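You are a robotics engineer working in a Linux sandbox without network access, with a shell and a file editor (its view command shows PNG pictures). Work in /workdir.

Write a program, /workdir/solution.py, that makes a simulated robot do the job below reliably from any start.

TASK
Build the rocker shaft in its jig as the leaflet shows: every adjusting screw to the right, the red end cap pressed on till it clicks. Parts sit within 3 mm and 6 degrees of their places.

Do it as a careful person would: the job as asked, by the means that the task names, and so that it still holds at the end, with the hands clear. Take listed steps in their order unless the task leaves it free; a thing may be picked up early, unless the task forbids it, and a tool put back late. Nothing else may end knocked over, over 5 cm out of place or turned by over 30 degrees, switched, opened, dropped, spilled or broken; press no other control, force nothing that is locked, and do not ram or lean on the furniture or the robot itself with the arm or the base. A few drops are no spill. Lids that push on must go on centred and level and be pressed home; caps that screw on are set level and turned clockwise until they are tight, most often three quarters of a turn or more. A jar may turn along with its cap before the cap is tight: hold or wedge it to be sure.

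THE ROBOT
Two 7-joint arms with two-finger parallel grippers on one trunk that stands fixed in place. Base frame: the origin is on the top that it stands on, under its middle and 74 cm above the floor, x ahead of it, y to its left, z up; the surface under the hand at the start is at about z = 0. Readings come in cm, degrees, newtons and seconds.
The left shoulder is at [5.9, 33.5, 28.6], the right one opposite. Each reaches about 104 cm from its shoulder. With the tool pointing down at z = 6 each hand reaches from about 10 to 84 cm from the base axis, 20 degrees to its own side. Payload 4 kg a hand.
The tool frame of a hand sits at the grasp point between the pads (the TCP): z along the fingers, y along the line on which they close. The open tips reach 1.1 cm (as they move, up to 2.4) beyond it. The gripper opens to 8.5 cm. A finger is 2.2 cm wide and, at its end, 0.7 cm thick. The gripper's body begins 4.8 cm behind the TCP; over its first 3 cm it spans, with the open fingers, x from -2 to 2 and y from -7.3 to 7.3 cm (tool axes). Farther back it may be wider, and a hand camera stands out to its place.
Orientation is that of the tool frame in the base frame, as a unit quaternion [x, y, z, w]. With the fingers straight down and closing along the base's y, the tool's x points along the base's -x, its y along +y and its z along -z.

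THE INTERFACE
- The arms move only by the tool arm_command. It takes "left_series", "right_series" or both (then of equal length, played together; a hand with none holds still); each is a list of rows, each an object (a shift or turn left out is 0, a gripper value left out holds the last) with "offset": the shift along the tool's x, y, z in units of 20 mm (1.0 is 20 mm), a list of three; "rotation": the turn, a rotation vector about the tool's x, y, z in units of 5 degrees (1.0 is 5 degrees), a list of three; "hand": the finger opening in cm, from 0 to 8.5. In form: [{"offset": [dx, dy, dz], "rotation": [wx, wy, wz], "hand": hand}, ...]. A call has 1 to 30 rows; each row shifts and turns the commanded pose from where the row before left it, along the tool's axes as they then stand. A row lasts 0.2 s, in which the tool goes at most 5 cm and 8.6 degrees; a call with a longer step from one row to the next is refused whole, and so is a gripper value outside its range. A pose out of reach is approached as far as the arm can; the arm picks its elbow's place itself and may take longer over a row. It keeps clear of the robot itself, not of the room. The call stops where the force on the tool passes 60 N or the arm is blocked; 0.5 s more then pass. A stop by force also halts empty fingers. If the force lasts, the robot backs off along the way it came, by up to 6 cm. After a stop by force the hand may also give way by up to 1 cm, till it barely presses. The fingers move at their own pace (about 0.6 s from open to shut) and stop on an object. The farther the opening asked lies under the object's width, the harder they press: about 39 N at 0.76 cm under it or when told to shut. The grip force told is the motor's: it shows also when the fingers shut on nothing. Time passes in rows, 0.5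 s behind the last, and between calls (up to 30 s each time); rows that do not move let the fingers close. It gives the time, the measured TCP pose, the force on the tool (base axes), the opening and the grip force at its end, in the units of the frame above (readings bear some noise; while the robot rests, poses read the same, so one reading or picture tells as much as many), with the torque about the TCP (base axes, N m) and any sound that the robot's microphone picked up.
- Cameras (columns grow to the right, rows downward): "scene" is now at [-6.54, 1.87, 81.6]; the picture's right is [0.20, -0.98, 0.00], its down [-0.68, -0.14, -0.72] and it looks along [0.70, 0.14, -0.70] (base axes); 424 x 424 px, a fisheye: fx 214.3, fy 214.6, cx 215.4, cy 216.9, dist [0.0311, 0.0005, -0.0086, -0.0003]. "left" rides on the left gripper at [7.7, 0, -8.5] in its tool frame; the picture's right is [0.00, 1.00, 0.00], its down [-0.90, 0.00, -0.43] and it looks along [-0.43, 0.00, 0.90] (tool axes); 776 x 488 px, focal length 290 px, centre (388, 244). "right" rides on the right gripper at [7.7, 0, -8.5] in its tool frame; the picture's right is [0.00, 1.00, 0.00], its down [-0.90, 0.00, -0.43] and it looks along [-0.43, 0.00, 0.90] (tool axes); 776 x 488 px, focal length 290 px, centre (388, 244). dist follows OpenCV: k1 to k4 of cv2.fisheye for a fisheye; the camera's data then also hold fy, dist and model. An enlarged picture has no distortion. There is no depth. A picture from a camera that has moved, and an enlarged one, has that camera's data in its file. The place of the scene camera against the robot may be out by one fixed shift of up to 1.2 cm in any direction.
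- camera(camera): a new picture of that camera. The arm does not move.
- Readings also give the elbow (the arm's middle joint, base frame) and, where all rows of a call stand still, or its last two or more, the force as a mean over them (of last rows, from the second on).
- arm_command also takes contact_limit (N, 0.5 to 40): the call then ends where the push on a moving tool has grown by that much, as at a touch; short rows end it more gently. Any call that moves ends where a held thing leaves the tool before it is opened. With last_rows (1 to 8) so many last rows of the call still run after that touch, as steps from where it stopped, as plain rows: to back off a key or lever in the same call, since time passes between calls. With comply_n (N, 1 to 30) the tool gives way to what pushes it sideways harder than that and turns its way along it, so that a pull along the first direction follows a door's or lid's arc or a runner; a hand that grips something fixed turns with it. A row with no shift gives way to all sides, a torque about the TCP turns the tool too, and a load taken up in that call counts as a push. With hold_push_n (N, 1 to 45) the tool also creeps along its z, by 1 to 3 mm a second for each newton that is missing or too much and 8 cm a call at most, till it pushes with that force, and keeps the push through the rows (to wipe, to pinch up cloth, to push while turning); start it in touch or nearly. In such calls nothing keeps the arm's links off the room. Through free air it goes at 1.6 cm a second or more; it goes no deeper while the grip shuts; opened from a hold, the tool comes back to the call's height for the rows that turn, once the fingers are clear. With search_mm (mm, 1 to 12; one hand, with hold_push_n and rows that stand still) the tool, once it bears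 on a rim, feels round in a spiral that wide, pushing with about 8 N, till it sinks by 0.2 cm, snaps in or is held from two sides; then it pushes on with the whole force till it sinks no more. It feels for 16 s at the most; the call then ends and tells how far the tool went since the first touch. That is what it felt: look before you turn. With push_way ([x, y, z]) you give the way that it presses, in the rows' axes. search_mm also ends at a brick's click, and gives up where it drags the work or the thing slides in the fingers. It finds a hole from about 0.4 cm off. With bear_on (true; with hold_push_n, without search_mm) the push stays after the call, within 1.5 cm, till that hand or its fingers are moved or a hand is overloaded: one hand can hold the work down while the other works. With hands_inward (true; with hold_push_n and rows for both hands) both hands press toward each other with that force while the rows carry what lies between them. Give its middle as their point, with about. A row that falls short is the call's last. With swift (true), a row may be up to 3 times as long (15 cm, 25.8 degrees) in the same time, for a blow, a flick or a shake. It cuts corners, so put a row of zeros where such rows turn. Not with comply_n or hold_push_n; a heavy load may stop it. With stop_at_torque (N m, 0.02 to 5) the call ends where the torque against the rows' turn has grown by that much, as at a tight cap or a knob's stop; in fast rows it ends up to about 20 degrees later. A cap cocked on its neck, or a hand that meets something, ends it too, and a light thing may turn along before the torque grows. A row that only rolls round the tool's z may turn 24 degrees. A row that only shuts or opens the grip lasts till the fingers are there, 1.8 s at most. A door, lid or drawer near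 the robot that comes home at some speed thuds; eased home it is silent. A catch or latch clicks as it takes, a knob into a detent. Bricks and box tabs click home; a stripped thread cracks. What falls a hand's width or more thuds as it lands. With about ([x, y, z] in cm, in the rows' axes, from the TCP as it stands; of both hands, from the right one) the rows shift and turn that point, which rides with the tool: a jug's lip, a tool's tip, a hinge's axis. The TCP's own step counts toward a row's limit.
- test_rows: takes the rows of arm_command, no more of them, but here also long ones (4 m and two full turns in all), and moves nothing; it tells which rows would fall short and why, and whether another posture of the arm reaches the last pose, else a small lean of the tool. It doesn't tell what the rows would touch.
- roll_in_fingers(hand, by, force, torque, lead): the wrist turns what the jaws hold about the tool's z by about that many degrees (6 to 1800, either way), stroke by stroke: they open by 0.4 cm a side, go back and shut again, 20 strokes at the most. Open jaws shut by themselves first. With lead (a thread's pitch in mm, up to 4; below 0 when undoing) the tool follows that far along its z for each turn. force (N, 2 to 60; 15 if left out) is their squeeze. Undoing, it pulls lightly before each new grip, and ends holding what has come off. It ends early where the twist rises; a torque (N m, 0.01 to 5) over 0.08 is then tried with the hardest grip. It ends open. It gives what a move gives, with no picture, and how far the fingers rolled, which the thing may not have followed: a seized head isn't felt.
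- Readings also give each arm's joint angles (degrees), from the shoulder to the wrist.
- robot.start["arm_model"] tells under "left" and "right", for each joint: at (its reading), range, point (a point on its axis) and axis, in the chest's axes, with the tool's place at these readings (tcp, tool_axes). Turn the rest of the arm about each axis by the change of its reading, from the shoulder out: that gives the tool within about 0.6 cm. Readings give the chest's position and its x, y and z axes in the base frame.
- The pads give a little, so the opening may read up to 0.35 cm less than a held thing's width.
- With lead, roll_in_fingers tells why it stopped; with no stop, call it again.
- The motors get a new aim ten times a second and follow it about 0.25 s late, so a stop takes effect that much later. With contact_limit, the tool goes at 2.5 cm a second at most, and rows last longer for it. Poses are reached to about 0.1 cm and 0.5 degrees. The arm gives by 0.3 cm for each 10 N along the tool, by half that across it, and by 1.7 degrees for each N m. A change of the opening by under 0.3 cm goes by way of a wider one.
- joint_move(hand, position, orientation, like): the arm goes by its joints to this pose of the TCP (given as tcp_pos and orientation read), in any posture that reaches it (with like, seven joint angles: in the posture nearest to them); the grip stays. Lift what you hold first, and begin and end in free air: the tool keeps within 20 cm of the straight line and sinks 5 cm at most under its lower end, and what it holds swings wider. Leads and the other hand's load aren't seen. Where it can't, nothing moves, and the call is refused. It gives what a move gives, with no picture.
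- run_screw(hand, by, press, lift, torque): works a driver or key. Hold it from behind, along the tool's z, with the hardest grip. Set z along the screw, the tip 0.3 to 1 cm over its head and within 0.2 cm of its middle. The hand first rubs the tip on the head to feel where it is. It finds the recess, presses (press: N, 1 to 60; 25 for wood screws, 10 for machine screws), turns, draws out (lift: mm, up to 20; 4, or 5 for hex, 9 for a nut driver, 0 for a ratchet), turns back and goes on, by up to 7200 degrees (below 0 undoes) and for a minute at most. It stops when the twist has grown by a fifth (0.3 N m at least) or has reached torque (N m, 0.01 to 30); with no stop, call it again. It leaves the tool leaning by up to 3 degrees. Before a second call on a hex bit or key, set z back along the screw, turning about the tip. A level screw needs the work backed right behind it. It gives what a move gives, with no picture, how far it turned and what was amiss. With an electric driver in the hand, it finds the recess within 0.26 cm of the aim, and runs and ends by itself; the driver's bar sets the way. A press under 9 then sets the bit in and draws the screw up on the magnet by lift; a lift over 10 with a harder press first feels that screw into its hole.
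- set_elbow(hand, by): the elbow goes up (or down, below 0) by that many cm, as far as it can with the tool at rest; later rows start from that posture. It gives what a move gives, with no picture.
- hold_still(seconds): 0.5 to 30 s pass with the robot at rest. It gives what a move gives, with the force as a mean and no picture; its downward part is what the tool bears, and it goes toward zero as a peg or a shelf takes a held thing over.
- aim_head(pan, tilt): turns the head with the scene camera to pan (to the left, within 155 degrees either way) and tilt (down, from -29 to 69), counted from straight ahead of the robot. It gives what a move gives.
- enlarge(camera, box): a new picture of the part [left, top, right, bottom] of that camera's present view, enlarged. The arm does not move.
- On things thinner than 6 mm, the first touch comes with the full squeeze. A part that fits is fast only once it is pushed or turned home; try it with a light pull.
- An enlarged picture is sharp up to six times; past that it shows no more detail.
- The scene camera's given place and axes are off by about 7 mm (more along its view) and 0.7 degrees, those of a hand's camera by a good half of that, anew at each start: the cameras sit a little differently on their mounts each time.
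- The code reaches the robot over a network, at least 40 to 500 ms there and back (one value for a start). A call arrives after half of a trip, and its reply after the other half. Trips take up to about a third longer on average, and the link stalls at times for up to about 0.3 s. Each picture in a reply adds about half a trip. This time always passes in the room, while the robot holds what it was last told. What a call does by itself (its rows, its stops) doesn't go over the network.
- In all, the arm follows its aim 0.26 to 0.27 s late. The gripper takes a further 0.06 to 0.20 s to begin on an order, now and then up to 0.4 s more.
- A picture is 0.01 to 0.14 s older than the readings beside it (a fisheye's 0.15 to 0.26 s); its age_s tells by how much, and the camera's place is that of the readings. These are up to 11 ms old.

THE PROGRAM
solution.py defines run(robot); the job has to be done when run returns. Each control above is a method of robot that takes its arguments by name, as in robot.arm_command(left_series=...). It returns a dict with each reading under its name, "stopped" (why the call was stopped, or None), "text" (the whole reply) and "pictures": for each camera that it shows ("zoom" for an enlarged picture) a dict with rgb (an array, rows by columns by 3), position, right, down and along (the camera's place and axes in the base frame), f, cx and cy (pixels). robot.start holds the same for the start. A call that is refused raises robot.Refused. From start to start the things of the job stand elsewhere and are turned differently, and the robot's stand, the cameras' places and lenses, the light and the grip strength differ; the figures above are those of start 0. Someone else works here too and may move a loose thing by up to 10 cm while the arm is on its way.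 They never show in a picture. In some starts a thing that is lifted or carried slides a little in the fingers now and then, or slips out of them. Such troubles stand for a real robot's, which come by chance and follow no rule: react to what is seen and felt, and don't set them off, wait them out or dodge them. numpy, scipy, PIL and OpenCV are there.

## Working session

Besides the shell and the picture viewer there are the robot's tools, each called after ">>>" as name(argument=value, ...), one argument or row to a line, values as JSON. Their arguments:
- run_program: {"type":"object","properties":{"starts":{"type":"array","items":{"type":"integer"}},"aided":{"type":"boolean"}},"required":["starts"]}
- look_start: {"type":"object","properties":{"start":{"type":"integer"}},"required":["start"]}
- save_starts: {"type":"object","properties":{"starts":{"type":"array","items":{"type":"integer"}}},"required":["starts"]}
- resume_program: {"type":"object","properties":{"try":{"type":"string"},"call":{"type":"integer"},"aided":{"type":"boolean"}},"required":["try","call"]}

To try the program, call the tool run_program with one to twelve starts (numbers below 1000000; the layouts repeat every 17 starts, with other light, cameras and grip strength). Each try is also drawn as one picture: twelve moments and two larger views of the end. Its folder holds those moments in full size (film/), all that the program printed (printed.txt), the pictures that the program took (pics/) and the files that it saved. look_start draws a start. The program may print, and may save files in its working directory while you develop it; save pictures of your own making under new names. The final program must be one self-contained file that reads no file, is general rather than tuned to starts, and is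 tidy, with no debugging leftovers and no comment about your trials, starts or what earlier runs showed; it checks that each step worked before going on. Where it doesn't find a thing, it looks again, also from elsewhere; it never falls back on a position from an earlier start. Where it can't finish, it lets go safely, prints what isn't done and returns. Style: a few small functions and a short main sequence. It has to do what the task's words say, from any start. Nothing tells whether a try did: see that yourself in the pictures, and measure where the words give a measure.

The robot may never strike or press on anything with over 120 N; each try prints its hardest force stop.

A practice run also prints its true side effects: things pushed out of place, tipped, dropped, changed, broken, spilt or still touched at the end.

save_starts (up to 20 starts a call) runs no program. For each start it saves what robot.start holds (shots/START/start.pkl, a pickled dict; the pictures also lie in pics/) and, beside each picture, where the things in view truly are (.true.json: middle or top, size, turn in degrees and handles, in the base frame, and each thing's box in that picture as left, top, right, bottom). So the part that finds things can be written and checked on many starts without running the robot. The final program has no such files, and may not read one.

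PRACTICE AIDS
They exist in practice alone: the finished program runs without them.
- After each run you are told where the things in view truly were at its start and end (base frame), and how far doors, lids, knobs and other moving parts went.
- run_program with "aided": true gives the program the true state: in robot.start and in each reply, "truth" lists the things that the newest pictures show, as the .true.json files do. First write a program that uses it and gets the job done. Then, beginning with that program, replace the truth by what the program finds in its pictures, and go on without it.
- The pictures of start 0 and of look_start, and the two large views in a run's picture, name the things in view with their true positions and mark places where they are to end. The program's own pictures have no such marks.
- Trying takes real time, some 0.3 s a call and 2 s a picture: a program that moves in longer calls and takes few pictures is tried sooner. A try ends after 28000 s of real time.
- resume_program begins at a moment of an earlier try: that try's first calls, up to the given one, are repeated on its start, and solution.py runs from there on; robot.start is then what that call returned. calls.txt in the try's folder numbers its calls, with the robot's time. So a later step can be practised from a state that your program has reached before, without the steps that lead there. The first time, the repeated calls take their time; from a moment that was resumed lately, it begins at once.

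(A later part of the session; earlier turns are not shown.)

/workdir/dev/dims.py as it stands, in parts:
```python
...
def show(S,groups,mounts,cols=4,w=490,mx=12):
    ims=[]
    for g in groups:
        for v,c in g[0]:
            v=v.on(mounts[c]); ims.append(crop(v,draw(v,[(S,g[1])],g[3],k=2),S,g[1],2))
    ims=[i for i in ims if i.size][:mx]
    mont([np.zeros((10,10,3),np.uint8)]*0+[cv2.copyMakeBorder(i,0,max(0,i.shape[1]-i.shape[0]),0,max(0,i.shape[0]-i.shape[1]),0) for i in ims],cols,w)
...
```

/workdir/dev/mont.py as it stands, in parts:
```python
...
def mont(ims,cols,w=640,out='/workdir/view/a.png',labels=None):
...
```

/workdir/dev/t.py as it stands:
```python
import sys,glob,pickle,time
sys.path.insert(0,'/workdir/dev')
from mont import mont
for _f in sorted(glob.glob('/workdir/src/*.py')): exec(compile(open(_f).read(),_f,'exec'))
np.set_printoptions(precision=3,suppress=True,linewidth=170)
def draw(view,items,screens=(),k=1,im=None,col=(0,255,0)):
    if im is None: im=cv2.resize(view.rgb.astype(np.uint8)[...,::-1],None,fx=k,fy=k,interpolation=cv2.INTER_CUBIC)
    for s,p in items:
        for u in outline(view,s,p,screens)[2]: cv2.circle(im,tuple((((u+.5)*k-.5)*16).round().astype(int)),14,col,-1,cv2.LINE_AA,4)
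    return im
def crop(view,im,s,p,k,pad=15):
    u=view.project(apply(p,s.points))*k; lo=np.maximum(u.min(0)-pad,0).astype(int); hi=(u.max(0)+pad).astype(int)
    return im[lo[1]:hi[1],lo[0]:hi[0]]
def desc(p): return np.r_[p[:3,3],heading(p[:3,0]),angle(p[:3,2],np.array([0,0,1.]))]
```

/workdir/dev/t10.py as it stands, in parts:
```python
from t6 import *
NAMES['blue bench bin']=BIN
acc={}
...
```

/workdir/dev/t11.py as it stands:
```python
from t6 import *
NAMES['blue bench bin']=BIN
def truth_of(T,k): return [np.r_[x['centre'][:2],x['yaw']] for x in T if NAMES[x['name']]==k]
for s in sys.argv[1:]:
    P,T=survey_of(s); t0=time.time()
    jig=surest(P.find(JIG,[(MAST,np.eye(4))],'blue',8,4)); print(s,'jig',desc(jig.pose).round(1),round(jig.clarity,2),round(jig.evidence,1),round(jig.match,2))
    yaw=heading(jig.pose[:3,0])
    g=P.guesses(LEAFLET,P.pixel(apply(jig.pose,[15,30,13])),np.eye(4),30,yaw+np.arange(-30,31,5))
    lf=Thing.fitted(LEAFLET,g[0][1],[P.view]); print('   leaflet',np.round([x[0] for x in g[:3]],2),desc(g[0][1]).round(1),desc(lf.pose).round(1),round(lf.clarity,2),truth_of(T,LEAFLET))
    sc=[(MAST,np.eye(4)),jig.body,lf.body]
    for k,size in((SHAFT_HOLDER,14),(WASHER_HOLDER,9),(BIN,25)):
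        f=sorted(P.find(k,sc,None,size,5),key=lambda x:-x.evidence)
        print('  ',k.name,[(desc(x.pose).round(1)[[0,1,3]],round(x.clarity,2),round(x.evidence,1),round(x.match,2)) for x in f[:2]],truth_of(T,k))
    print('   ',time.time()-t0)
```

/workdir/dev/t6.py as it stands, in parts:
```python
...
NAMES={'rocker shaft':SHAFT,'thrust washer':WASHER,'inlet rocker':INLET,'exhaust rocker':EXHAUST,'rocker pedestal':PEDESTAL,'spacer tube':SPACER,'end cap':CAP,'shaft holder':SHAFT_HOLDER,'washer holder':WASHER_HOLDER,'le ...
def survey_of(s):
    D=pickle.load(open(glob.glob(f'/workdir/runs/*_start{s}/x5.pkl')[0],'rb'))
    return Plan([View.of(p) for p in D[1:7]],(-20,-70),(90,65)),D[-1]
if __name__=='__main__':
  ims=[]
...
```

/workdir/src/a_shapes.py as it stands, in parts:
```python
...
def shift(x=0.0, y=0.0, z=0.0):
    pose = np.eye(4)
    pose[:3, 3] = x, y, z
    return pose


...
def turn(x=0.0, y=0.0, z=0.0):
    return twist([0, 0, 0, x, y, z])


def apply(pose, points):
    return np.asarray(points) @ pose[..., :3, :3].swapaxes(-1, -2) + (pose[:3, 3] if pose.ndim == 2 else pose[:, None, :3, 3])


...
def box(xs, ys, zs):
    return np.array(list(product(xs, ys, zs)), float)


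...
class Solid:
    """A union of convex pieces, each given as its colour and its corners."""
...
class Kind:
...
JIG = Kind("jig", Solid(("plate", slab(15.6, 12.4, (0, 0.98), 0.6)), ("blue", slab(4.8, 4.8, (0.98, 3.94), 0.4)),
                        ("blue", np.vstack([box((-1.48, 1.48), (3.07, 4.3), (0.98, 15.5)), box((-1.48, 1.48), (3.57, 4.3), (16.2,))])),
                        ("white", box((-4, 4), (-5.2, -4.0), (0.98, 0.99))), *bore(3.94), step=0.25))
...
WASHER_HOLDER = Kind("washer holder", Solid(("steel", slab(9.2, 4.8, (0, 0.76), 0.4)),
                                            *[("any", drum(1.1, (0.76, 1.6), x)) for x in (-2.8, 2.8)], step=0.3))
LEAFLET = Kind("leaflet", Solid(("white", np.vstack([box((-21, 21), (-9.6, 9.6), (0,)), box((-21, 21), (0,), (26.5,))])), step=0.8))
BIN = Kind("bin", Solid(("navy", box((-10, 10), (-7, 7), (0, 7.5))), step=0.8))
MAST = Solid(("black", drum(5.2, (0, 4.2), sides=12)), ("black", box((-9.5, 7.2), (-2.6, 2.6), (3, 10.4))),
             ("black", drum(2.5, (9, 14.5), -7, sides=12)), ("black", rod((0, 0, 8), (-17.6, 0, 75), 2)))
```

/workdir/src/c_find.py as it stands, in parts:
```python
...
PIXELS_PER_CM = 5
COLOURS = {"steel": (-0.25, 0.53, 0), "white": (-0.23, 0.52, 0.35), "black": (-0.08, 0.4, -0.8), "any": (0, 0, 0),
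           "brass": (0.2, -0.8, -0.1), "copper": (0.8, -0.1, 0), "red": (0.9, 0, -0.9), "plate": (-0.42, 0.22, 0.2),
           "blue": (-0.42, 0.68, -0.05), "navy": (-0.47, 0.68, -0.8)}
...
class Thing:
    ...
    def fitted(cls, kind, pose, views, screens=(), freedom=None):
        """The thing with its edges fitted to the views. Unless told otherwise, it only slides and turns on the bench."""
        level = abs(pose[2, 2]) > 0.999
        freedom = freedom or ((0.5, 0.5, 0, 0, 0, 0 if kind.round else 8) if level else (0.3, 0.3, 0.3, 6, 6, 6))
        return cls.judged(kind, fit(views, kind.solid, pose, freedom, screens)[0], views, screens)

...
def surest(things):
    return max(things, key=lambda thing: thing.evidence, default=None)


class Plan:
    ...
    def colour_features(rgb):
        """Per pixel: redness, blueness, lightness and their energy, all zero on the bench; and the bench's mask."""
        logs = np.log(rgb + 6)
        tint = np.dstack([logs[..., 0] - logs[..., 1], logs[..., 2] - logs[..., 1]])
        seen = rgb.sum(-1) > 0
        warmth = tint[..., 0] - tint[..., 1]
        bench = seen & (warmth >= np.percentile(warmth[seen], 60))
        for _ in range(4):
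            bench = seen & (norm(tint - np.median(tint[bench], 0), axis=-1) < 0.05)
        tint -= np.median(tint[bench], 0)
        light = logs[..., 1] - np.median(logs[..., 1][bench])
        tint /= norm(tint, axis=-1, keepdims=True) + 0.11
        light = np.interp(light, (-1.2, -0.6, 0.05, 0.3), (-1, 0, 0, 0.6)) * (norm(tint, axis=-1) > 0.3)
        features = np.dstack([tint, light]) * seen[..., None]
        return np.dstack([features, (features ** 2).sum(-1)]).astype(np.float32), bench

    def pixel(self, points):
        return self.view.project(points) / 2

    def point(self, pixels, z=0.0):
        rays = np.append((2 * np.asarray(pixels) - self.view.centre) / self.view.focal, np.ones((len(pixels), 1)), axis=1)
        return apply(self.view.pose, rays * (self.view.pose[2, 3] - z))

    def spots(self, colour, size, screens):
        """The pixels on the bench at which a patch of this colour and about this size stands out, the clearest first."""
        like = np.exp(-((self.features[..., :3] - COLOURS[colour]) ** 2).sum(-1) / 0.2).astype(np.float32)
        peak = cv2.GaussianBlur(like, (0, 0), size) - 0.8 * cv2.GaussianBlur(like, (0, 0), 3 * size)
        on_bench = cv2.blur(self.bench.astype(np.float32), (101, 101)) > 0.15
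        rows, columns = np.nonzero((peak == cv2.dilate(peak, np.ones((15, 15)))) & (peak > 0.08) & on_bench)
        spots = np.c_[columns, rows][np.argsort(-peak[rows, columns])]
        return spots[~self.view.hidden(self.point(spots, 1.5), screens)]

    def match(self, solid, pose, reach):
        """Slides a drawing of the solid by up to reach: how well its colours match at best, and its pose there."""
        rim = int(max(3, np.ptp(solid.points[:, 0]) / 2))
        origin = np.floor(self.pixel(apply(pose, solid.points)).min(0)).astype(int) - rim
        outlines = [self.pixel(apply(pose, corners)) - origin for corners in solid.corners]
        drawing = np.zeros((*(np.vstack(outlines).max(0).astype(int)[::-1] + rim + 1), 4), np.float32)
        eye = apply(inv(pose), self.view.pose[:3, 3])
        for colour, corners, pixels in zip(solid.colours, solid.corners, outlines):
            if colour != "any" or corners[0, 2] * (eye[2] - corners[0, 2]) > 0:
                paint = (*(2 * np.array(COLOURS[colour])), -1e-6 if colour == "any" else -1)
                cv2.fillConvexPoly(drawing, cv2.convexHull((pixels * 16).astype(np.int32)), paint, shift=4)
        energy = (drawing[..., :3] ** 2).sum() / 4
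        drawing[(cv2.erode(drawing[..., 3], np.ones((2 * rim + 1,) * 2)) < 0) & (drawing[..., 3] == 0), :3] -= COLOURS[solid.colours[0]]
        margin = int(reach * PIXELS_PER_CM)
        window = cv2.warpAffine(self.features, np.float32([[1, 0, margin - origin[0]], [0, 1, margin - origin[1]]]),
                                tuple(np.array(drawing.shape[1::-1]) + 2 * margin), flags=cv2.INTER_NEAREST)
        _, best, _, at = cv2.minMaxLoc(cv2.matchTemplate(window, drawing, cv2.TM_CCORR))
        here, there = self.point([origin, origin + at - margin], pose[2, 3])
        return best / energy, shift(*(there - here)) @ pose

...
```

```bash
cd /workdir; sed -i 's/paint = (\*(2 \* np.array(COLOURS\[colour\])), /paint = (*(2.0 * np.array(COLOURS[colour])), /' src/c_find.py; cd dev; python3 t11.py $(seq 17 33) 2>&1 | sed 's/np.float64//g; s/array//g'
```

```text
17 jig [ 30.2   3.    0.  -90.6   0. ] 0.63 44.3 0.87
   leaflet [0.52 0.52 0.51] [ 52.5 -22.1   0.  -90.6   0. ] [ 52.4 -21.9   0.  -90.2   0. ] 0.18 [([ 55.4, -19.6, -89. ])]
   shaft holder [(([49. , 10.9, 70.3]), (0.64), (14.6), np.float32(0.84)), (([  4.2, -34.2,   5.4]), (0.27), (0.8), np.float32(0.64))] [([  49.6,   12. , -109. ])]
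   washer holder [(([-12.4,   9.5,  89.2]), (0.26), (0.3), np.float32(0.53)), (([11. , 37.2, 57.4]), (0.22), (-0.6), np.float32(0.35))] [([  36. ,  -19.3, -107. ])]
   bin [] []
    2.220633029937744
18 jig [ 32.8  -5.8   0.  -90.1   0. ] 0.5 29.2 0.86
   leaflet [0.25 0.23 0.23] [ 37.8 -18.4   0.  -85.1   0. ] [ 37.8 -18.4   0.  -85.1   0. ] 0.16 [([ 61.7, -26.7, -99. ])]
   shaft holder [(([46. , 11.9,  4.1]), (0.46), (7.7), np.float32(0.81)), (([ 6.6, 33.7,  0. ]), (0.25), (-0.0), np.float32(0.72))] [([ 43.7,  11.2, -85. ])]
   washer holder [(([86.3, 28.8, 90.5]), (0.23), (-0.9), np.float32(0.69)), (([86.3, 28.8, 90.5]), (0.23), (-0.9), np.float32(0.69))] [([ 41.8, -27.6, -77. ])]
   bin [] []
    2.384866714477539
19 jig [ 30.5   5.2   0.  -89.5   0. ] 0.6 41.1 0.88
   leaflet [0.42 0.42 0.42] [  59.   -28.7    0.  -104.5    0. ] [  59.   -28.8    0.  -105.3    0. ] 0.14 []
   shaft holder [(([39.9, 17.9, 75.1]), (0.61), (13.2), np.float32(0.85)), (([ 5.1, 34.9, -0.5]), (0.2), (-1.6), np.float32(0.74))] [([  40.5,   16.7, -105. ])]
   washer holder [(([84.3, 26.3,  4.7]), (0.3), (2.1), np.float32(0.64)), (([-14.2,  -9. ,  89.5]), (0.18), (-1.7), np.float32(0.52))] [([ 39.6, -12.8, -61. ])]
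   bin [] []
    2.204864263534546
20 jig [ 27.    8.6   0.  -89.4   0. ] 0.53 34.8 0.89
   leaflet [0.54 0.53 0.53] [ 52.4 -17.5   0.  -84.4   0. ] [ 52.5 -17.4   0.  -85.3   0. ] 0.2 [([ 51.6, -15.9, -85. ])]
   shaft holder [(([44.6, 21.7, 12.3]), (0.53), (10.4), np.float32(0.86)), (([ 6.7, 33.1, -0.5]), (0.19), (-2.2), np.float32(0.67))] [([ 43.8,  22.2, -79. ])]
   washer holder [(([  6.9, -31.5,  -1.3]), (0.19), (-2.0), np.float32(0.53)), (([48.5, 22.7, 90.6]), (0.17), (-2.6), np.float32(0.49))] [([ 34.7, -10.4, -94. ])]
   bin [] [([ 64.,  56., -87.])]
    2.226174831390381
21 jig [ 26.6 -18.7   0.  -44.2   0. ] 0.6 44.1 0.79
   leaflet [0.37 0.32 0.31] [ 65.8 -14.3   0.  -29.2   0. ] [ 65.9 -14.2   0.  -29.2   0. ] 0.32 [([ 65.8, -13.6, -31. ])]
   shaft holder [(([36.1, -1.7, 37.1]), (0.59), (12.5), np.float32(0.84)), (([ 27.2, -22.2,  46.1]), (0.38), (2.0), np.float32(0.45))] [([ 35.9,  -0.8, -54. ])]
   washer holder [(([ 39. ,  -0.7, 119.4]), (0.21), (-1.3), np.float32(0.44)), (([  6.5, -32.7,   1.6]), (0.21), (-1.5), np.float32(0.62))] [([ 40.5, -17.3, -44. ])]
   bin [(([24. , 41.2, 45.8]), (0.21), (-2.0), np.float32(0.59))] []
    2.705706834793091
22 jig [ 33.1 -18.4   0.  -45.    0. ] 0.55 38.5 0.83
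   leaflet [0.22 0.21 0.2 ] [ 74.5 -13.9   0.  -30.    0. ] [ 74.7 -14.    0.  -30.8   0. ] 0.22 []
   shaft holder [(([23.8, -2.7, 41. ]), (0.55), (10.9), np.float32(0.85)), (([ 33. , -21.5,  45.2]), (0.5), (3.6), np.float32(0.42))] []
   washer holder [(([ 26. ,  -1.4, 131.6]), (0.28), (1.0), np.float32(0.44)), (([ 4.2, 32.1, 89.2]), (0.24), (-0.4), np.float32(0.6))] [([ 54.5, -21.5, -34. ])]
   bin [(([-8.1, 41.2, 44.7]), (0.23), (-1.0), np.float32(0.45))] []
    2.7506260871887207
23 jig [ 31.6  -2.    0.  -89.8   0. ] 0.62 42.8 0.87
   leaflet [0.26 0.26 0.26] [  47.8  -19.     0.  -104.8    0. ] [  47.9  -19.1    0.  -105.6    0. ] 0.08 [([ 61.3, -23.9, -92. ])]
   shaft holder [(([48.9, 13.6, 68.3]), (0.64), (14.6), np.float32(0.82)), (([ 81.9, -65.8,  58.2]), (0.31), (0.8), np.float32(0.36))] [([  48.4,   14.6, -112. ])]
   washer holder [(([48.5, 65. , -0. ]), (0.25), (0.0), np.float32(0.47)), (([ 49.5, -69.2,  -0. ]), (0.23), (-0.3), np.float32(0.52))] [([ 42., -10., -83.])]
   bin [] []
    2.0679147243499756
24 jig [ 31.1  -5.6   0.  -89.8   0. ] 0.62 43.9 0.87
   leaflet [0.36 0.36 0.36] [ 65.3 -20.2   0.  -94.8   0. ] [ 65.4 -20.4   0.  -94.7   0. ] 0.24 [([ 65.9, -20.9, -96. ])]
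   shaft holder [(([38.9, 14.2, 24.5]), (0.63), (13.9), np.float32(0.82)), (([ 6. , 36.4, -5.7]), (0.15), (-3.3), np.float32(0.63))] [([ 38.9,  13.8, -65. ])]
   washer holder [(([  5.3, -30.7,  -1.4]), (0.21), (-1.3), np.float32(0.56)), (([-11.2,  -9.6,  90. ]), (0.17), (-2.0), np.float32(0.54))] [([ 45.6, -23.4, -93. ])]
   bin [] []
    2.3003761768341064
25 jig [ 28.6  -1.9   0.  -88.9   0. ] 0.57 36.9 0.87
   leaflet [0.44 0.43 0.43] [ 55.6 -28.6   0.  -63.9   0. ] [ 55.6 -28.6   0.  -63.8   0. ] 0.17 [([ 64.3, -26.7, -86. ])]
   shaft holder [(([44.3, 14.7, 58.7]), (0.53), (10.6), np.float32(0.85)), (([  3.9, -34.1,   2. ]), (0.25), (0.1), np.float32(0.62))] [([  47.2,   15.6, -122. ])]
   washer holder [(([ 0.8, 64.1,  0.6]), (0.24), (-0.1), np.float32(0.51)), (([45.8, 64.3,  0. ]), (0.23), (-0.4), np.float32(0.51))] [([  46.1,  -15. , -116. ])]
   bin [] []
    2.1499722003936768
26 jig [ 32.    3.1   0.  -90.6   0. ] 0.58 39.2 0.88
   leaflet [0.36 0.36 0.36] [ 58.7 -25.3   0.  -65.6   0. ] [ 58.6 -25.3   0.  -65.    0. ] 0.11 []
   shaft holder [(([44.1, 22. , 10.7]), (0.54), (10.9), np.float32(0.83)), (([ 7.2, 33. , -1.2]), (0.2), (-2.0), np.float32(0.72))] [([ 42.9,  23.1, -79. ])]
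   washer holder [(([  6.4, -31.8,   3. ]), (0.18), (-2.5), np.float32(0.57)), (([22.5, 61.9,  4.5]), (0.13), (-3.3), np.float32(0.47))] [([ 44.2,  -7.9, -62. ])]
   bin [] []
    1.9504239559173584
27 jig [ 30.2   3.    0.  -90.1   0. ] 0.58 38.4 0.87
   leaflet [0.33 0.32 0.32] [  59.5  -25.7    0.  -105.1    0. ] [  59.4  -25.8    0.  -104.2    0. ] 0.23 [([  61.1,  -22.7, -104. ])]
   shaft holder [(([47.4,  8.7, 75.1]), (0.59), (11.8), np.float32(0.85)), (([ 10.2, -54. ,  -1.9]), (0.2), (-1.5), np.float32(0.57))] [([  48.2,    9.9, -105. ])]
   washer holder [(([50.8,  8.1, 74.6]), (0.26), (0.5), np.float32(0.55)), (([  4.6, -31.9,   1.4]), (0.19), (-2.3), np.float32(0.57))] [([ 33.3, -10.1, -88. ])]
   bin [] []
    2.1691086292266846
28 jig [ 31.2   2.2   0.  -89.6   0. ] 0.62 41.7 0.88
   leaflet [0.41 0.41 0.4 ] [ 55.9 -22.6   0.  -69.6   0. ] [ 55.9 -22.5   0.  -69.6   0. ] 0.15 [([ 62. , -19.1, -92. ])]
   shaft holder [(([43.5, 19.7, 29.8]), (0.54), (11.0), np.float32(0.87)), (([  6. , -36. ,   0.7]), (0.2), (-1.5), np.float32(0.65))] [([ 43.4,  21.7, -59. ])]
   washer holder [(([82.9, 28.4, 93.4]), (0.2), (-2.2), np.float32(0.64)), (([  5.9, -32.9,   0. ]), (0.17), (-2.7), np.float32(0.56))] [([ 45.9,  -7. , -69. ])]
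   bin [] []
    2.287971258163452
29 jig [ 33.    4.2   0.  -90.4   0. ] 0.6 41.7 0.87
   leaflet [0.27 0.27 0.27] [ 59.1 -19.5   0.  -65.4   0. ] [ 59.1 -19.4   0.  -65.4   0. ] 0.1 [([ 63.7, -17.2, -86. ])]
   shaft holder [(([47.4, 20.5, 67.1]), (0.59), (12.7), np.float32(0.81)), (([  6.9, -33.8,  -0. ]), (0.19), (-1.9), np.float32(0.63))] [([  44.9,   20.4, -112. ])]
   washer holder [(([  6.8, -30.7,  -1. ]), (0.17), (-2.7), np.float32(0.56)), (([26.5, 62. , -1.4]), (0.08), (-4.5), np.float32(0.48))] [([  45.2,  -10. , -106. ])]
   bin [] []
    2.2848315238952637
30 jig [ 30.7   5.1   0.  -90.    0. ] 0.66 48.3 0.88
   leaflet [0.42 0.42 0.42] [ 58.6 -27.    0.  -85.    0. ] [ 58.8 -27.    0.  -85.1   0. ] 0.16 [([ 60.7, -27.1, -83. ])]
   shaft holder [(([42.9, 23.4, 56.7]), (0.63), (14.4), np.float32(0.84)), (([ 5.4, 35.2, -0.4]), (0.2), (-1.7), np.float32(0.7))] [([  43.1,   22.3, -123. ])]
   washer holder [(([83. , 28.6, 90.9]), (0.26), (0.2), np.float32(0.58)), (([  5.3, -30.2,   0.9]), (0.18), (-2.3), np.float32(0.56))] [([ 41. ,  -8.4, -93. ])]
   bin [] []
    2.0583465099334717
31 jig [ 30.   -5.1   0.  -91.4   0. ] 0.52 31.2 0.88
   leaflet [0.45 0.45 0.44] [ 54.9 -20.8   0.  -71.4   0. ] [ 55.1 -20.7   0.  -71.2   0. ] 0.12 [([ 61.6, -21.2, -86. ])]
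   shaft holder [(([42.8, 11.1, 71.8]), (0.47), (8.0), np.float32(0.84)), (([  4.6, -31.7,   0.6]), (0.22), (-1.1), np.float32(0.6))] [([  43.8,   10.8, -107. ])]
   washer holder [(([ 79. , -56.9,  91.2]), (0.16), (-2.4), np.float32(0.54)), (([ 15.2, -57.6,   0.6]), (0.13), (-2.6), np.float32(0.33))] [([ 44. , -17.7, -74. ])]
   bin [] []
    2.3243088722229004
32 jig [ 32.2   4.8   0.  -89.6   0. ] 0.59 40.1 0.85
   leaflet [0.36 0.36 0.36] [ 60.5 -24.6   0.  -64.6   0. ] [ 60.5 -24.7   0.  -64.    0. ] 0.12 [([ 64.2, -23.4, -82. ])]
   shaft holder [(([51.5, 19.5,  5. ]), (0.61), (13.4), np.float32(0.82)), (([10.5, 43.6, -5.9]), (0.18), (-2.2), np.float32(0.57))] [([ 50.2,  18.6, -85. ])]
   washer holder [(([ 7.1, 31.7, -1.1]), (0.24), (-0.3), np.float32(0.52)), (([  6.7, -30.4,  -1.7]), (0.17), (-2.9), np.float32(0.55))] [([  33.9,  -20.1, -112. ])]
   bin [] []
    2.213634490966797
33 jig [ 26.  -11.7   0.  -45.4   0. ] 0.6 43.2 0.85
   leaflet [0.29 0.28 0.28] [ 51.6   0.    0.  -25.4   0. ] [ 51.7   0.    0.  -25.4   0. ] 0.12 [([ 65.2,  -4.4, -31. ])]
   shaft holder [(([ 26.4, -14.7,  45.3]), (0.33), (1.0), np.float32(0.49)), (([68.2,  3.8, -0.6]), (0.39), (0.9), np.float32(0.46))] [([ 33.7,   5.6, -33. ])]
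   washer holder [(([  5.8, -31.9,   1. ]), (0.23), (-0.7), np.float32(0.63)), (([72.5, 17.6, 90.8]), (0.22), (-1.1), np.float32(0.5))] [([ 44.1, -12.5, -28. ])]
   bin [(([ 77.5, -52.1,  90.8]), (0.1), (-4.1), np.float32(0.27)), (([23.3, 49.5, 90.7]), (0.13), (-4.7), np.float32(0.39))] []
    2.5921010971069336
```

```bash
cd /workdir; python3 - <<'E'
s=open('src/c_find.py').read()
i=s.index('    def match(self')
s=s[:i]+'''    def match(self, solid, pose, reach, by_outline=False):
        """Slides a drawing of the solid by up to reach: how well it matches at best, and its pose there."""
        rim = 12 if by_outline else 3
        origin = np.floor(self.pixel(apply(pose, solid.points)).min(0)).astype(int) - rim
        outlines = [self.pixel(apply(pose, corners)) - origin for corners in solid.corners]
        drawing = np.zeros((*(np.vstack(outlines).max(0).astype(int)[::-1] + rim + 1), 4), np.float32)
        eye = apply(inv(pose), self.view.pose[:3, 3])
        for colour, corners, pixels in zip(solid.colours, solid.corners, outlines):
            if colour != "any" or corners[0, 2] * (eye[2] - corners[0, 2]) > 0:
                paint = (*(2.0 * np.array(COLOURS[colour])), -1e-6 if colour == "any" else -1)
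                cv2.fillConvexPoly(drawing, cv2.convexHull((pixels * 16).astype(np.int32)), paint, shift=4)
        around = (cv2.erode(drawing[..., 3], np.ones((2 * rim + 1,) * 2)) < 0) & (drawing[..., 3] == 0)
        if by_outline:
            features, drawing = np.exp(-self.features[..., 3] / 0.1), (drawing[..., 3] + around) / around.sum()
        else:
            features, energy = self.features, (drawing[..., :3] ** 2).sum() / 4
            drawing[around, :3] -= COLOURS[solid.colours[0]]
            drawing /= energy
        margin = int(reach * PIXELS_PER_CM)
        window = cv2.warpAffine(features, np.float32([[1, 0, margin - origin[0]], [0, 1, margin - origin[1]]]),
                                tuple(np.array(drawing.shape[1::-1]) + 2 * margin), flags=cv2.INTER_NEAREST)
        _, best, _, at = cv2.minMaxLoc(cv2.matchTemplate(window, drawing.astype(np.float32), cv2.TM_CCORR))
        here, there = self.point([origin, origin + at - margin], pose[2, 3])
        return best, shift(*(there - here)) @ pose

    def best_match(self, solid, poses, reach, by_outline=False):
        return max((self.match(solid, pose, reach, by_outline) for pose in poses), key=lambda found: found[0])

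    def find(self, kind, screens, colour=None, size=4, reach=2.5, most=12):
        """Whatever could be a thing of this kind, in any of the ways in which it can lie."""
        found = []
        for spot, rest in product(self.spots(colour or kind.solid.colours[0], size, screens)[:most], kind.rests):
            middle = apply(rest, kind.solid.points.mean(0))
            x, y, _ = self.point([spot], middle[2])[0]
            yaws = [0] if kind.round and abs(rest[2, 2]) > 0.9 else range(0, 360, 15)
            match, pose = self.best_match(kind.solid, [shift(x, y) @ turn(z=yaw) @ shift(*-middle[:2]) @ rest for yaw in yaws], reach)
            if match > 0.25:
                thing = Thing.fitted(kind, pose, [self.view], screens)
                found.append(replace(thing, evidence=thing.evidence * min(match, 0.7)))
                found[-1].match = match
        return found

    def find_large(self, kind, around, by_outline):
        """A large thing that stands about square to the given pose, anywhere on the bench; None if it doesn't show."""
        pose = around
        for reach, spread in (60, 10), (10, 4), (3, 1.5):
            match, pose = self.best_match(kind.solid, [pose @ turn(z=k * spread) for k in range(-2, 3)], reach, by_outline)
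        return Thing(kind, pose, match) if match > 0.15 else None

    def find_wall(self, jig):
        """The wall behind the jig, which rises from the far edge of the bench."""
        rows, columns = np.nonzero(cv2.erode(self.bench.astype(np.uint8), np.ones((7, 7))))
        points = apply(inv(jig), self.point(np.c_[columns, rows]))
        depths = np.histogram(points[np.abs(points[:, 0]) < 45, 1], np.arange(100))[0]
        return Thing(WALL, jig @ shift(y=max(30, np.flatnonzero(depths > 100).max() + 1)))
'''
open('src/c_find.py','w').write(s)
s=open('src/a_shapes.py').read()
s=s.replace('MAST = Solid(','WALL = Kind("wall", Solid(("white", box((-200, 200), (0, 100), (0, 200)))))\nMAST = Solid(')
open('src/a_shapes.py','w').write(s)
E
cd dev; cat > t11.py <<'E'
from t6 import *
NAMES['blue bench bin']=BIN
def truth_of(T,k): return [np.r_[x['centre'][:2],x['yaw']] for x in T if NAMES[x['name']]==k]
def d3(t): return (desc(t.pose).round(1)[[0,1,3]],round(float(t.clarity),2),round(float(t.evidence),1),round(float(getattr(t,'match',0)),2)) if t else None
if __name__=='__main__':
  for s in sys.argv[1:]:
    P,T=survey_of(s); t0=time.time()
    jig=surest(P.find(JIG,[(MAST,np.eye(4))],'blue',8,4,4))
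    lf=P.find_large(LEAFLET,jig.pose@shift(15,30),True); b=P.find_large(BIN,jig.pose@shift(0,20),False); w=P.find_wall(jig.pose)
    sc=[(MAST,np.eye(4)),jig.body,lf.body]
    f=sorted(P.find(WASHER_HOLDER,sc,'copper',4,4,4),key=lambda x:-x.evidence)
    print(s,'leaflet',d3(lf),truth_of(T,LEAFLET),'bin',d3(b),'wall',(inv(jig.pose)@w.pose)[1,3].round(),'wh',[d3(x) for x in f[:1]],truth_of(T,WASHER_HOLDER),round(time.time()-t0,1))
E
python3 t11.py $(seq 17 33) 2>&1 | sed 's/np.float64//g; s/array//g'
```

```text
17 leaflet (([ 99.7,   0.1, -90.6]), 0.17, 0.0, 0.0) [([ 55.4, -19.6, -89. ])] bin (([ 68.8,  49.2, -89.6]), 0.84, 0.0, 0.0) wall 49.0 wh [(([ 35.1, -20.6,  76. ]), 0.43, 5.7, 0.5)] [([  36. ,  -19.3, -107. ])] 1.3
18 leaflet (([ 99.6,   0.4, -90.1]), 0.18, 0.0, 0.0) [([ 61.7, -26.7, -99. ])] bin (([ 72.4,  44. , -86.1]), 0.85, 0.0, 0.0) wall 51.0 wh [(([ 44.4, -28.1, 103.2]), 0.43, 3.7, 0.31)] [([ 41.8, -27.6, -77. ])] 1.3
19 leaflet (([ 99.7,   0.5, -89.5]), 0.17, 0.0, 0.0) [] bin (([ 67.9,  52. , -85.5]), 0.78, 0.0, 0.0) wall 49.0 wh [(([ 39.3, -11.7, 119.6]), 0.45, 6.5, 0.49)] [([ 39.6, -12.8, -61. ])] 1.5
20 leaflet (([ 99.5,   0.1, -89.4]), 0.17, 0.0, 0.0) [([ 51.6, -15.9, -85. ])] bin (([ 64.2,  53.6, -79.9]), 0.69, 0.0, 0.0) wall 49.0 wh [(([ 36. , -10.8,  88.6]), 0.44, 4.5, 0.37)] [([ 34.7, -10.4, -94. ])] 1.5
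21 leaflet (([ 54.2,  36.8, -44.2]), 0.18, 0.0, 0.0) [([ 65.8, -13.6, -31. ])] bin (([ 24.1,  41.4, -75.2]), 0.54, 0.0, 0.0) wall 49.0 wh [(([ 41.1, -18.5, 137.2]), 0.52, 6.2, 0.41)] [([ 40.5, -17.3, -44. ])] 1.4
Traceback (most recent call last):
  File "/workdir/dev/t11.py", line 10, in <module>
    sc=[(MAST,np.eye(4)),jig.body,lf.body]
                                  ^^^^^^^
AttributeError: 'NoneType' object has no attribute 'body'
```

```bash
cd /workdir/dev; cat > t7.py <<'E'
from t6 import *
ims=[]
for s in sys.argv[1:]:
    P,T=survey_of(s)
    ims.append(np.rot90(np.dstack([np.exp(-P.features[...,3]/.1)*255,np.exp(-P.features[...,3]/.1)*255,P.bench*255]).astype(np.uint8)).copy())
mont(ims,3,500,labels=sys.argv[1:])
E
python3 t7.py 17 18 21 22 23 33
```

```text
(no output)
```

View /workdir/view/a.png

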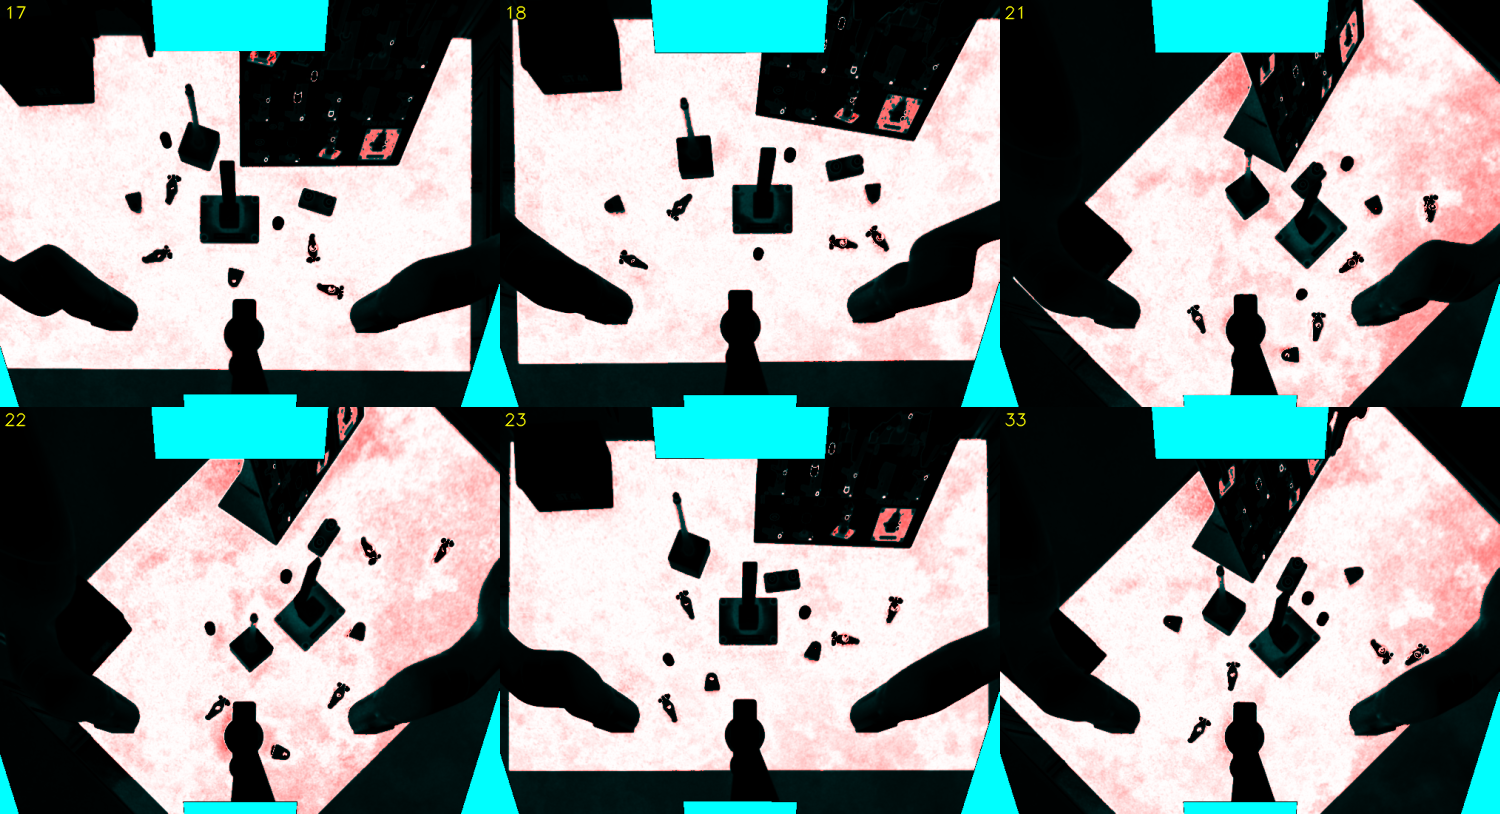

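```bash
cd /workdir; sed -i 's/features, drawing = np.exp(-self.features\[..., 3\] \/ 0.1), /features, drawing = self.bench, /; s/\.astype(np.float32), bench$/.astype(np.float32), bench.astype(np.float32)/; s/cv2.blur(self.bench.astype(np.float32)/cv2.blur(self.bench/; s/cv2.erode(self.bench.astype(np.uint8)/cv2.erode(self.bench/; s/axis=-1) < 0.05)/axis=-1) < 0.055)/' src/c_find.py; cd dev; python3 t11.py $(seq 17 33) 2>&1 | sed 's/np.float64//g; s/array//g'
```

```text
17 leaflet (([ 54.7, -20.7, -89.1]), 0.37, 0.0, 0.0) [([ 55.4, -19.6, -89. ])] bin (([ 68.8,  49.2, -89.6]), 0.84, 0.0, 0.0) wall 49.0 wh [(([ 35.1, -20.6,  76. ]), 0.43, 5.7, 0.5)] [([  36. ,  -19.3, -107. ])] 1.4
18 leaflet (([  64.8,  -26.6, -100.1]), 0.32, 0.0, 0.0) [([ 61.7, -26.7, -99. ])] bin (([ 72.4,  44. , -86.1]), 0.85, 0.0, 0.0) wall 51.0 wh [(([ 44.4, -28.1, 103.2]), 0.43, 3.7, 0.31)] [([ 41.8, -27.6, -77. ])] 1.5
19 leaflet (([ 61.7, -26.3, -99.5]), 0.25, 0.0, 0.0) [] bin (([ 67.9,  52. , -85.5]), 0.78, 0.0, 0.0) wall 49.0 wh [(([ 39.3, -11.7, 119.6]), 0.45, 6.5, 0.49)] [([ 39.6, -12.8, -61. ])] 1.6
20 leaflet (([ 53.1, -16.1, -82.9]), 0.36, 0.0, 0.0) [([ 51.6, -15.9, -85. ])] bin (([ 64.2,  53.6, -79.9]), 0.69, 0.0, 0.0) wall 49.0 wh [(([ 36. , -10.8,  88.6]), 0.44, 4.5, 0.37)] [([ 34.7, -10.4, -94. ])] 1.6
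21 leaflet (([ 66.2, -14.2, -29.7]), 0.34, 0.0, 0.0) [([ 65.8, -13.6, -31. ])] bin (([ 24.1,  41.4, -75.2]), 0.54, 0.0, 0.0) wall 49.0 wh [(([ 41.1, -18.5, 137.2]), 0.52, 6.2, 0.41)] [([ 40.5, -17.3, -44. ])] 1.5
22 leaflet (([ 75.1, -13.6, -33.5]), 0.29, 0.0, 0.0) [] bin (([ 27.3,  40.9, -42.5]), 0.74, 0.0, 0.0) wall 49.0 wh [(([ 54. , -22.2, 146.2]), 0.53, 11.1, 0.61)] [([ 54.5, -21.5, -34. ])] 1.5
23 leaflet (([ 62.2, -24.9, -92.3]), 0.32, 0.0, 0.0) [([ 61.3, -23.9, -92. ])] bin (([ 69.2,  44.9, -87.3]), 0.87, 0.0, 0.0) wall 49.0 wh [(([ 42.6, -11. ,  91.3]), 0.44, 4.1, 0.34)] [([ 42., -10., -83.])] 1.4
24 leaflet (([ 66.1, -20.3, -95.8]), 0.28, 0.0, 0.0) [([ 65.9, -20.9, -96. ])] bin (([ 68.5,  41.3, -87.3]), 0.86, 0.0, 0.0) wall 45.0 wh [(([ 45.7, -23. ,  91.8]), 0.39, 4.7, 0.5)] [([ 45.6, -23.4, -93. ])] 1.6
25 leaflet (([ 62.2, -27.1, -84.9]), 0.28, 0.0, 0.0) [([ 64.3, -26.7, -86. ])] bin (([ 65.2,  44.7, -86.4]), 0.85, 0.0, 0.0) wall 48.0 wh [(([ 43.6, -15.6,  61.3]), 0.43, 5.4, 0.45)] [([  46.1,  -15. , -116. ])] 1.4
26 leaflet (([ 65.9, -23.6, -88.1]), 0.28, 0.0, 0.0) [] bin (([ 70.4,  49.1, -86.6]), 0.86, 0.0, 0.0) wall 49.0 wh [(([ 45.2,  -9.1, 119.8]), 0.39, 3.5, 0.4)] [([ 44.2,  -7.9, -62. ])] 1.7
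27 leaflet (([  60.4,  -23.8, -103.6]), 0.32, 0.0, 0.0) [([  61.1,  -22.7, -104. ])] bin (([ 68.2,  49. , -87.6]), 0.86, 0.0, 0.0) wall 49.0 wh [(([ 32.3, -11.1,  92.3]), 0.47, 7.3, 0.52)] [([ 33.3, -10.1, -88. ])] 1.5
28 leaflet (([ 62.5, -20.8, -91.1]), 0.32, 0.0, 0.0) [([ 62. , -19.1, -92. ])] bin (([ 68.6,  48.6, -87.1]), 0.88, 0.0, 0.0) wall 49.0 wh [(([ 46.2,  -8.9, 104.6]), 0.45, 4.5, 0.34)] [([ 45.9,  -7. , -69. ])] 1.6
29 leaflet (([ 66.1, -17.4, -86.4]), 0.29, 0.0, 0.0) [([ 63.7, -17.2, -86. ])] bin (([ 72.2,  50.9, -87.9]), 0.81, 0.0, 0.0) wall 50.0 wh [(([ 47.3, -10.1,  76.8]), 0.38, 2.7, 0.35)] [([  45.2,  -10. , -106. ])] 1.4
30 leaflet (([ 60.5, -25.9, -82.5]), 0.27, 0.0, 0.0) [([ 60.7, -27.1, -83. ])] bin (([ 68.7,  51.5, -86. ]), 0.8, 0.0, 0.0) wall 49.0 wh [(([40.9, -7.4, 90. ]), 0.4, 3.9, 0.39)] [([ 41. ,  -8.4, -93. ])] 1.5
31 leaflet (([ 59.8, -20.6, -86.9]), 0.27, 0.0, 0.0) [([ 61.6, -21.2, -86. ])] bin (([ 68. ,  40.6, -87.9]), 0.85, 0.0, 0.0) wall 47.0 wh [(([ 42.1, -17. , 105.5]), 0.44, 6.9, 0.56)] [([ 44. , -17.7, -74. ])] 1.6
32 leaflet (([ 65.9, -22.6, -81.1]), 0.29, 0.0, 0.0) [([ 64.2, -23.4, -82. ])] bin (([ 70.2,  51.4, -85.6]), 0.81, 0.0, 0.0) wall 50.0 wh [(([ 35.2, -19.4,  73.2]), 0.38, 3.0, 0.37)] [([  33.9,  -20.1, -112. ])] 1.5
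33 leaflet (([ 65.1,  -5.9, -30.9]), 0.31, 0.0, 0.0) [([ 65.2,  -4.4, -31. ])] bin (([ 64. ,  30. , -45.4]), 0.43, 0.0, 0.0) wall 49.0 wh [(([ 44.2, -13.9, 152. ]), 0.56, 8.8, 0.45)] [([ 44.1, -12.5, -28. ])] 1.3
```

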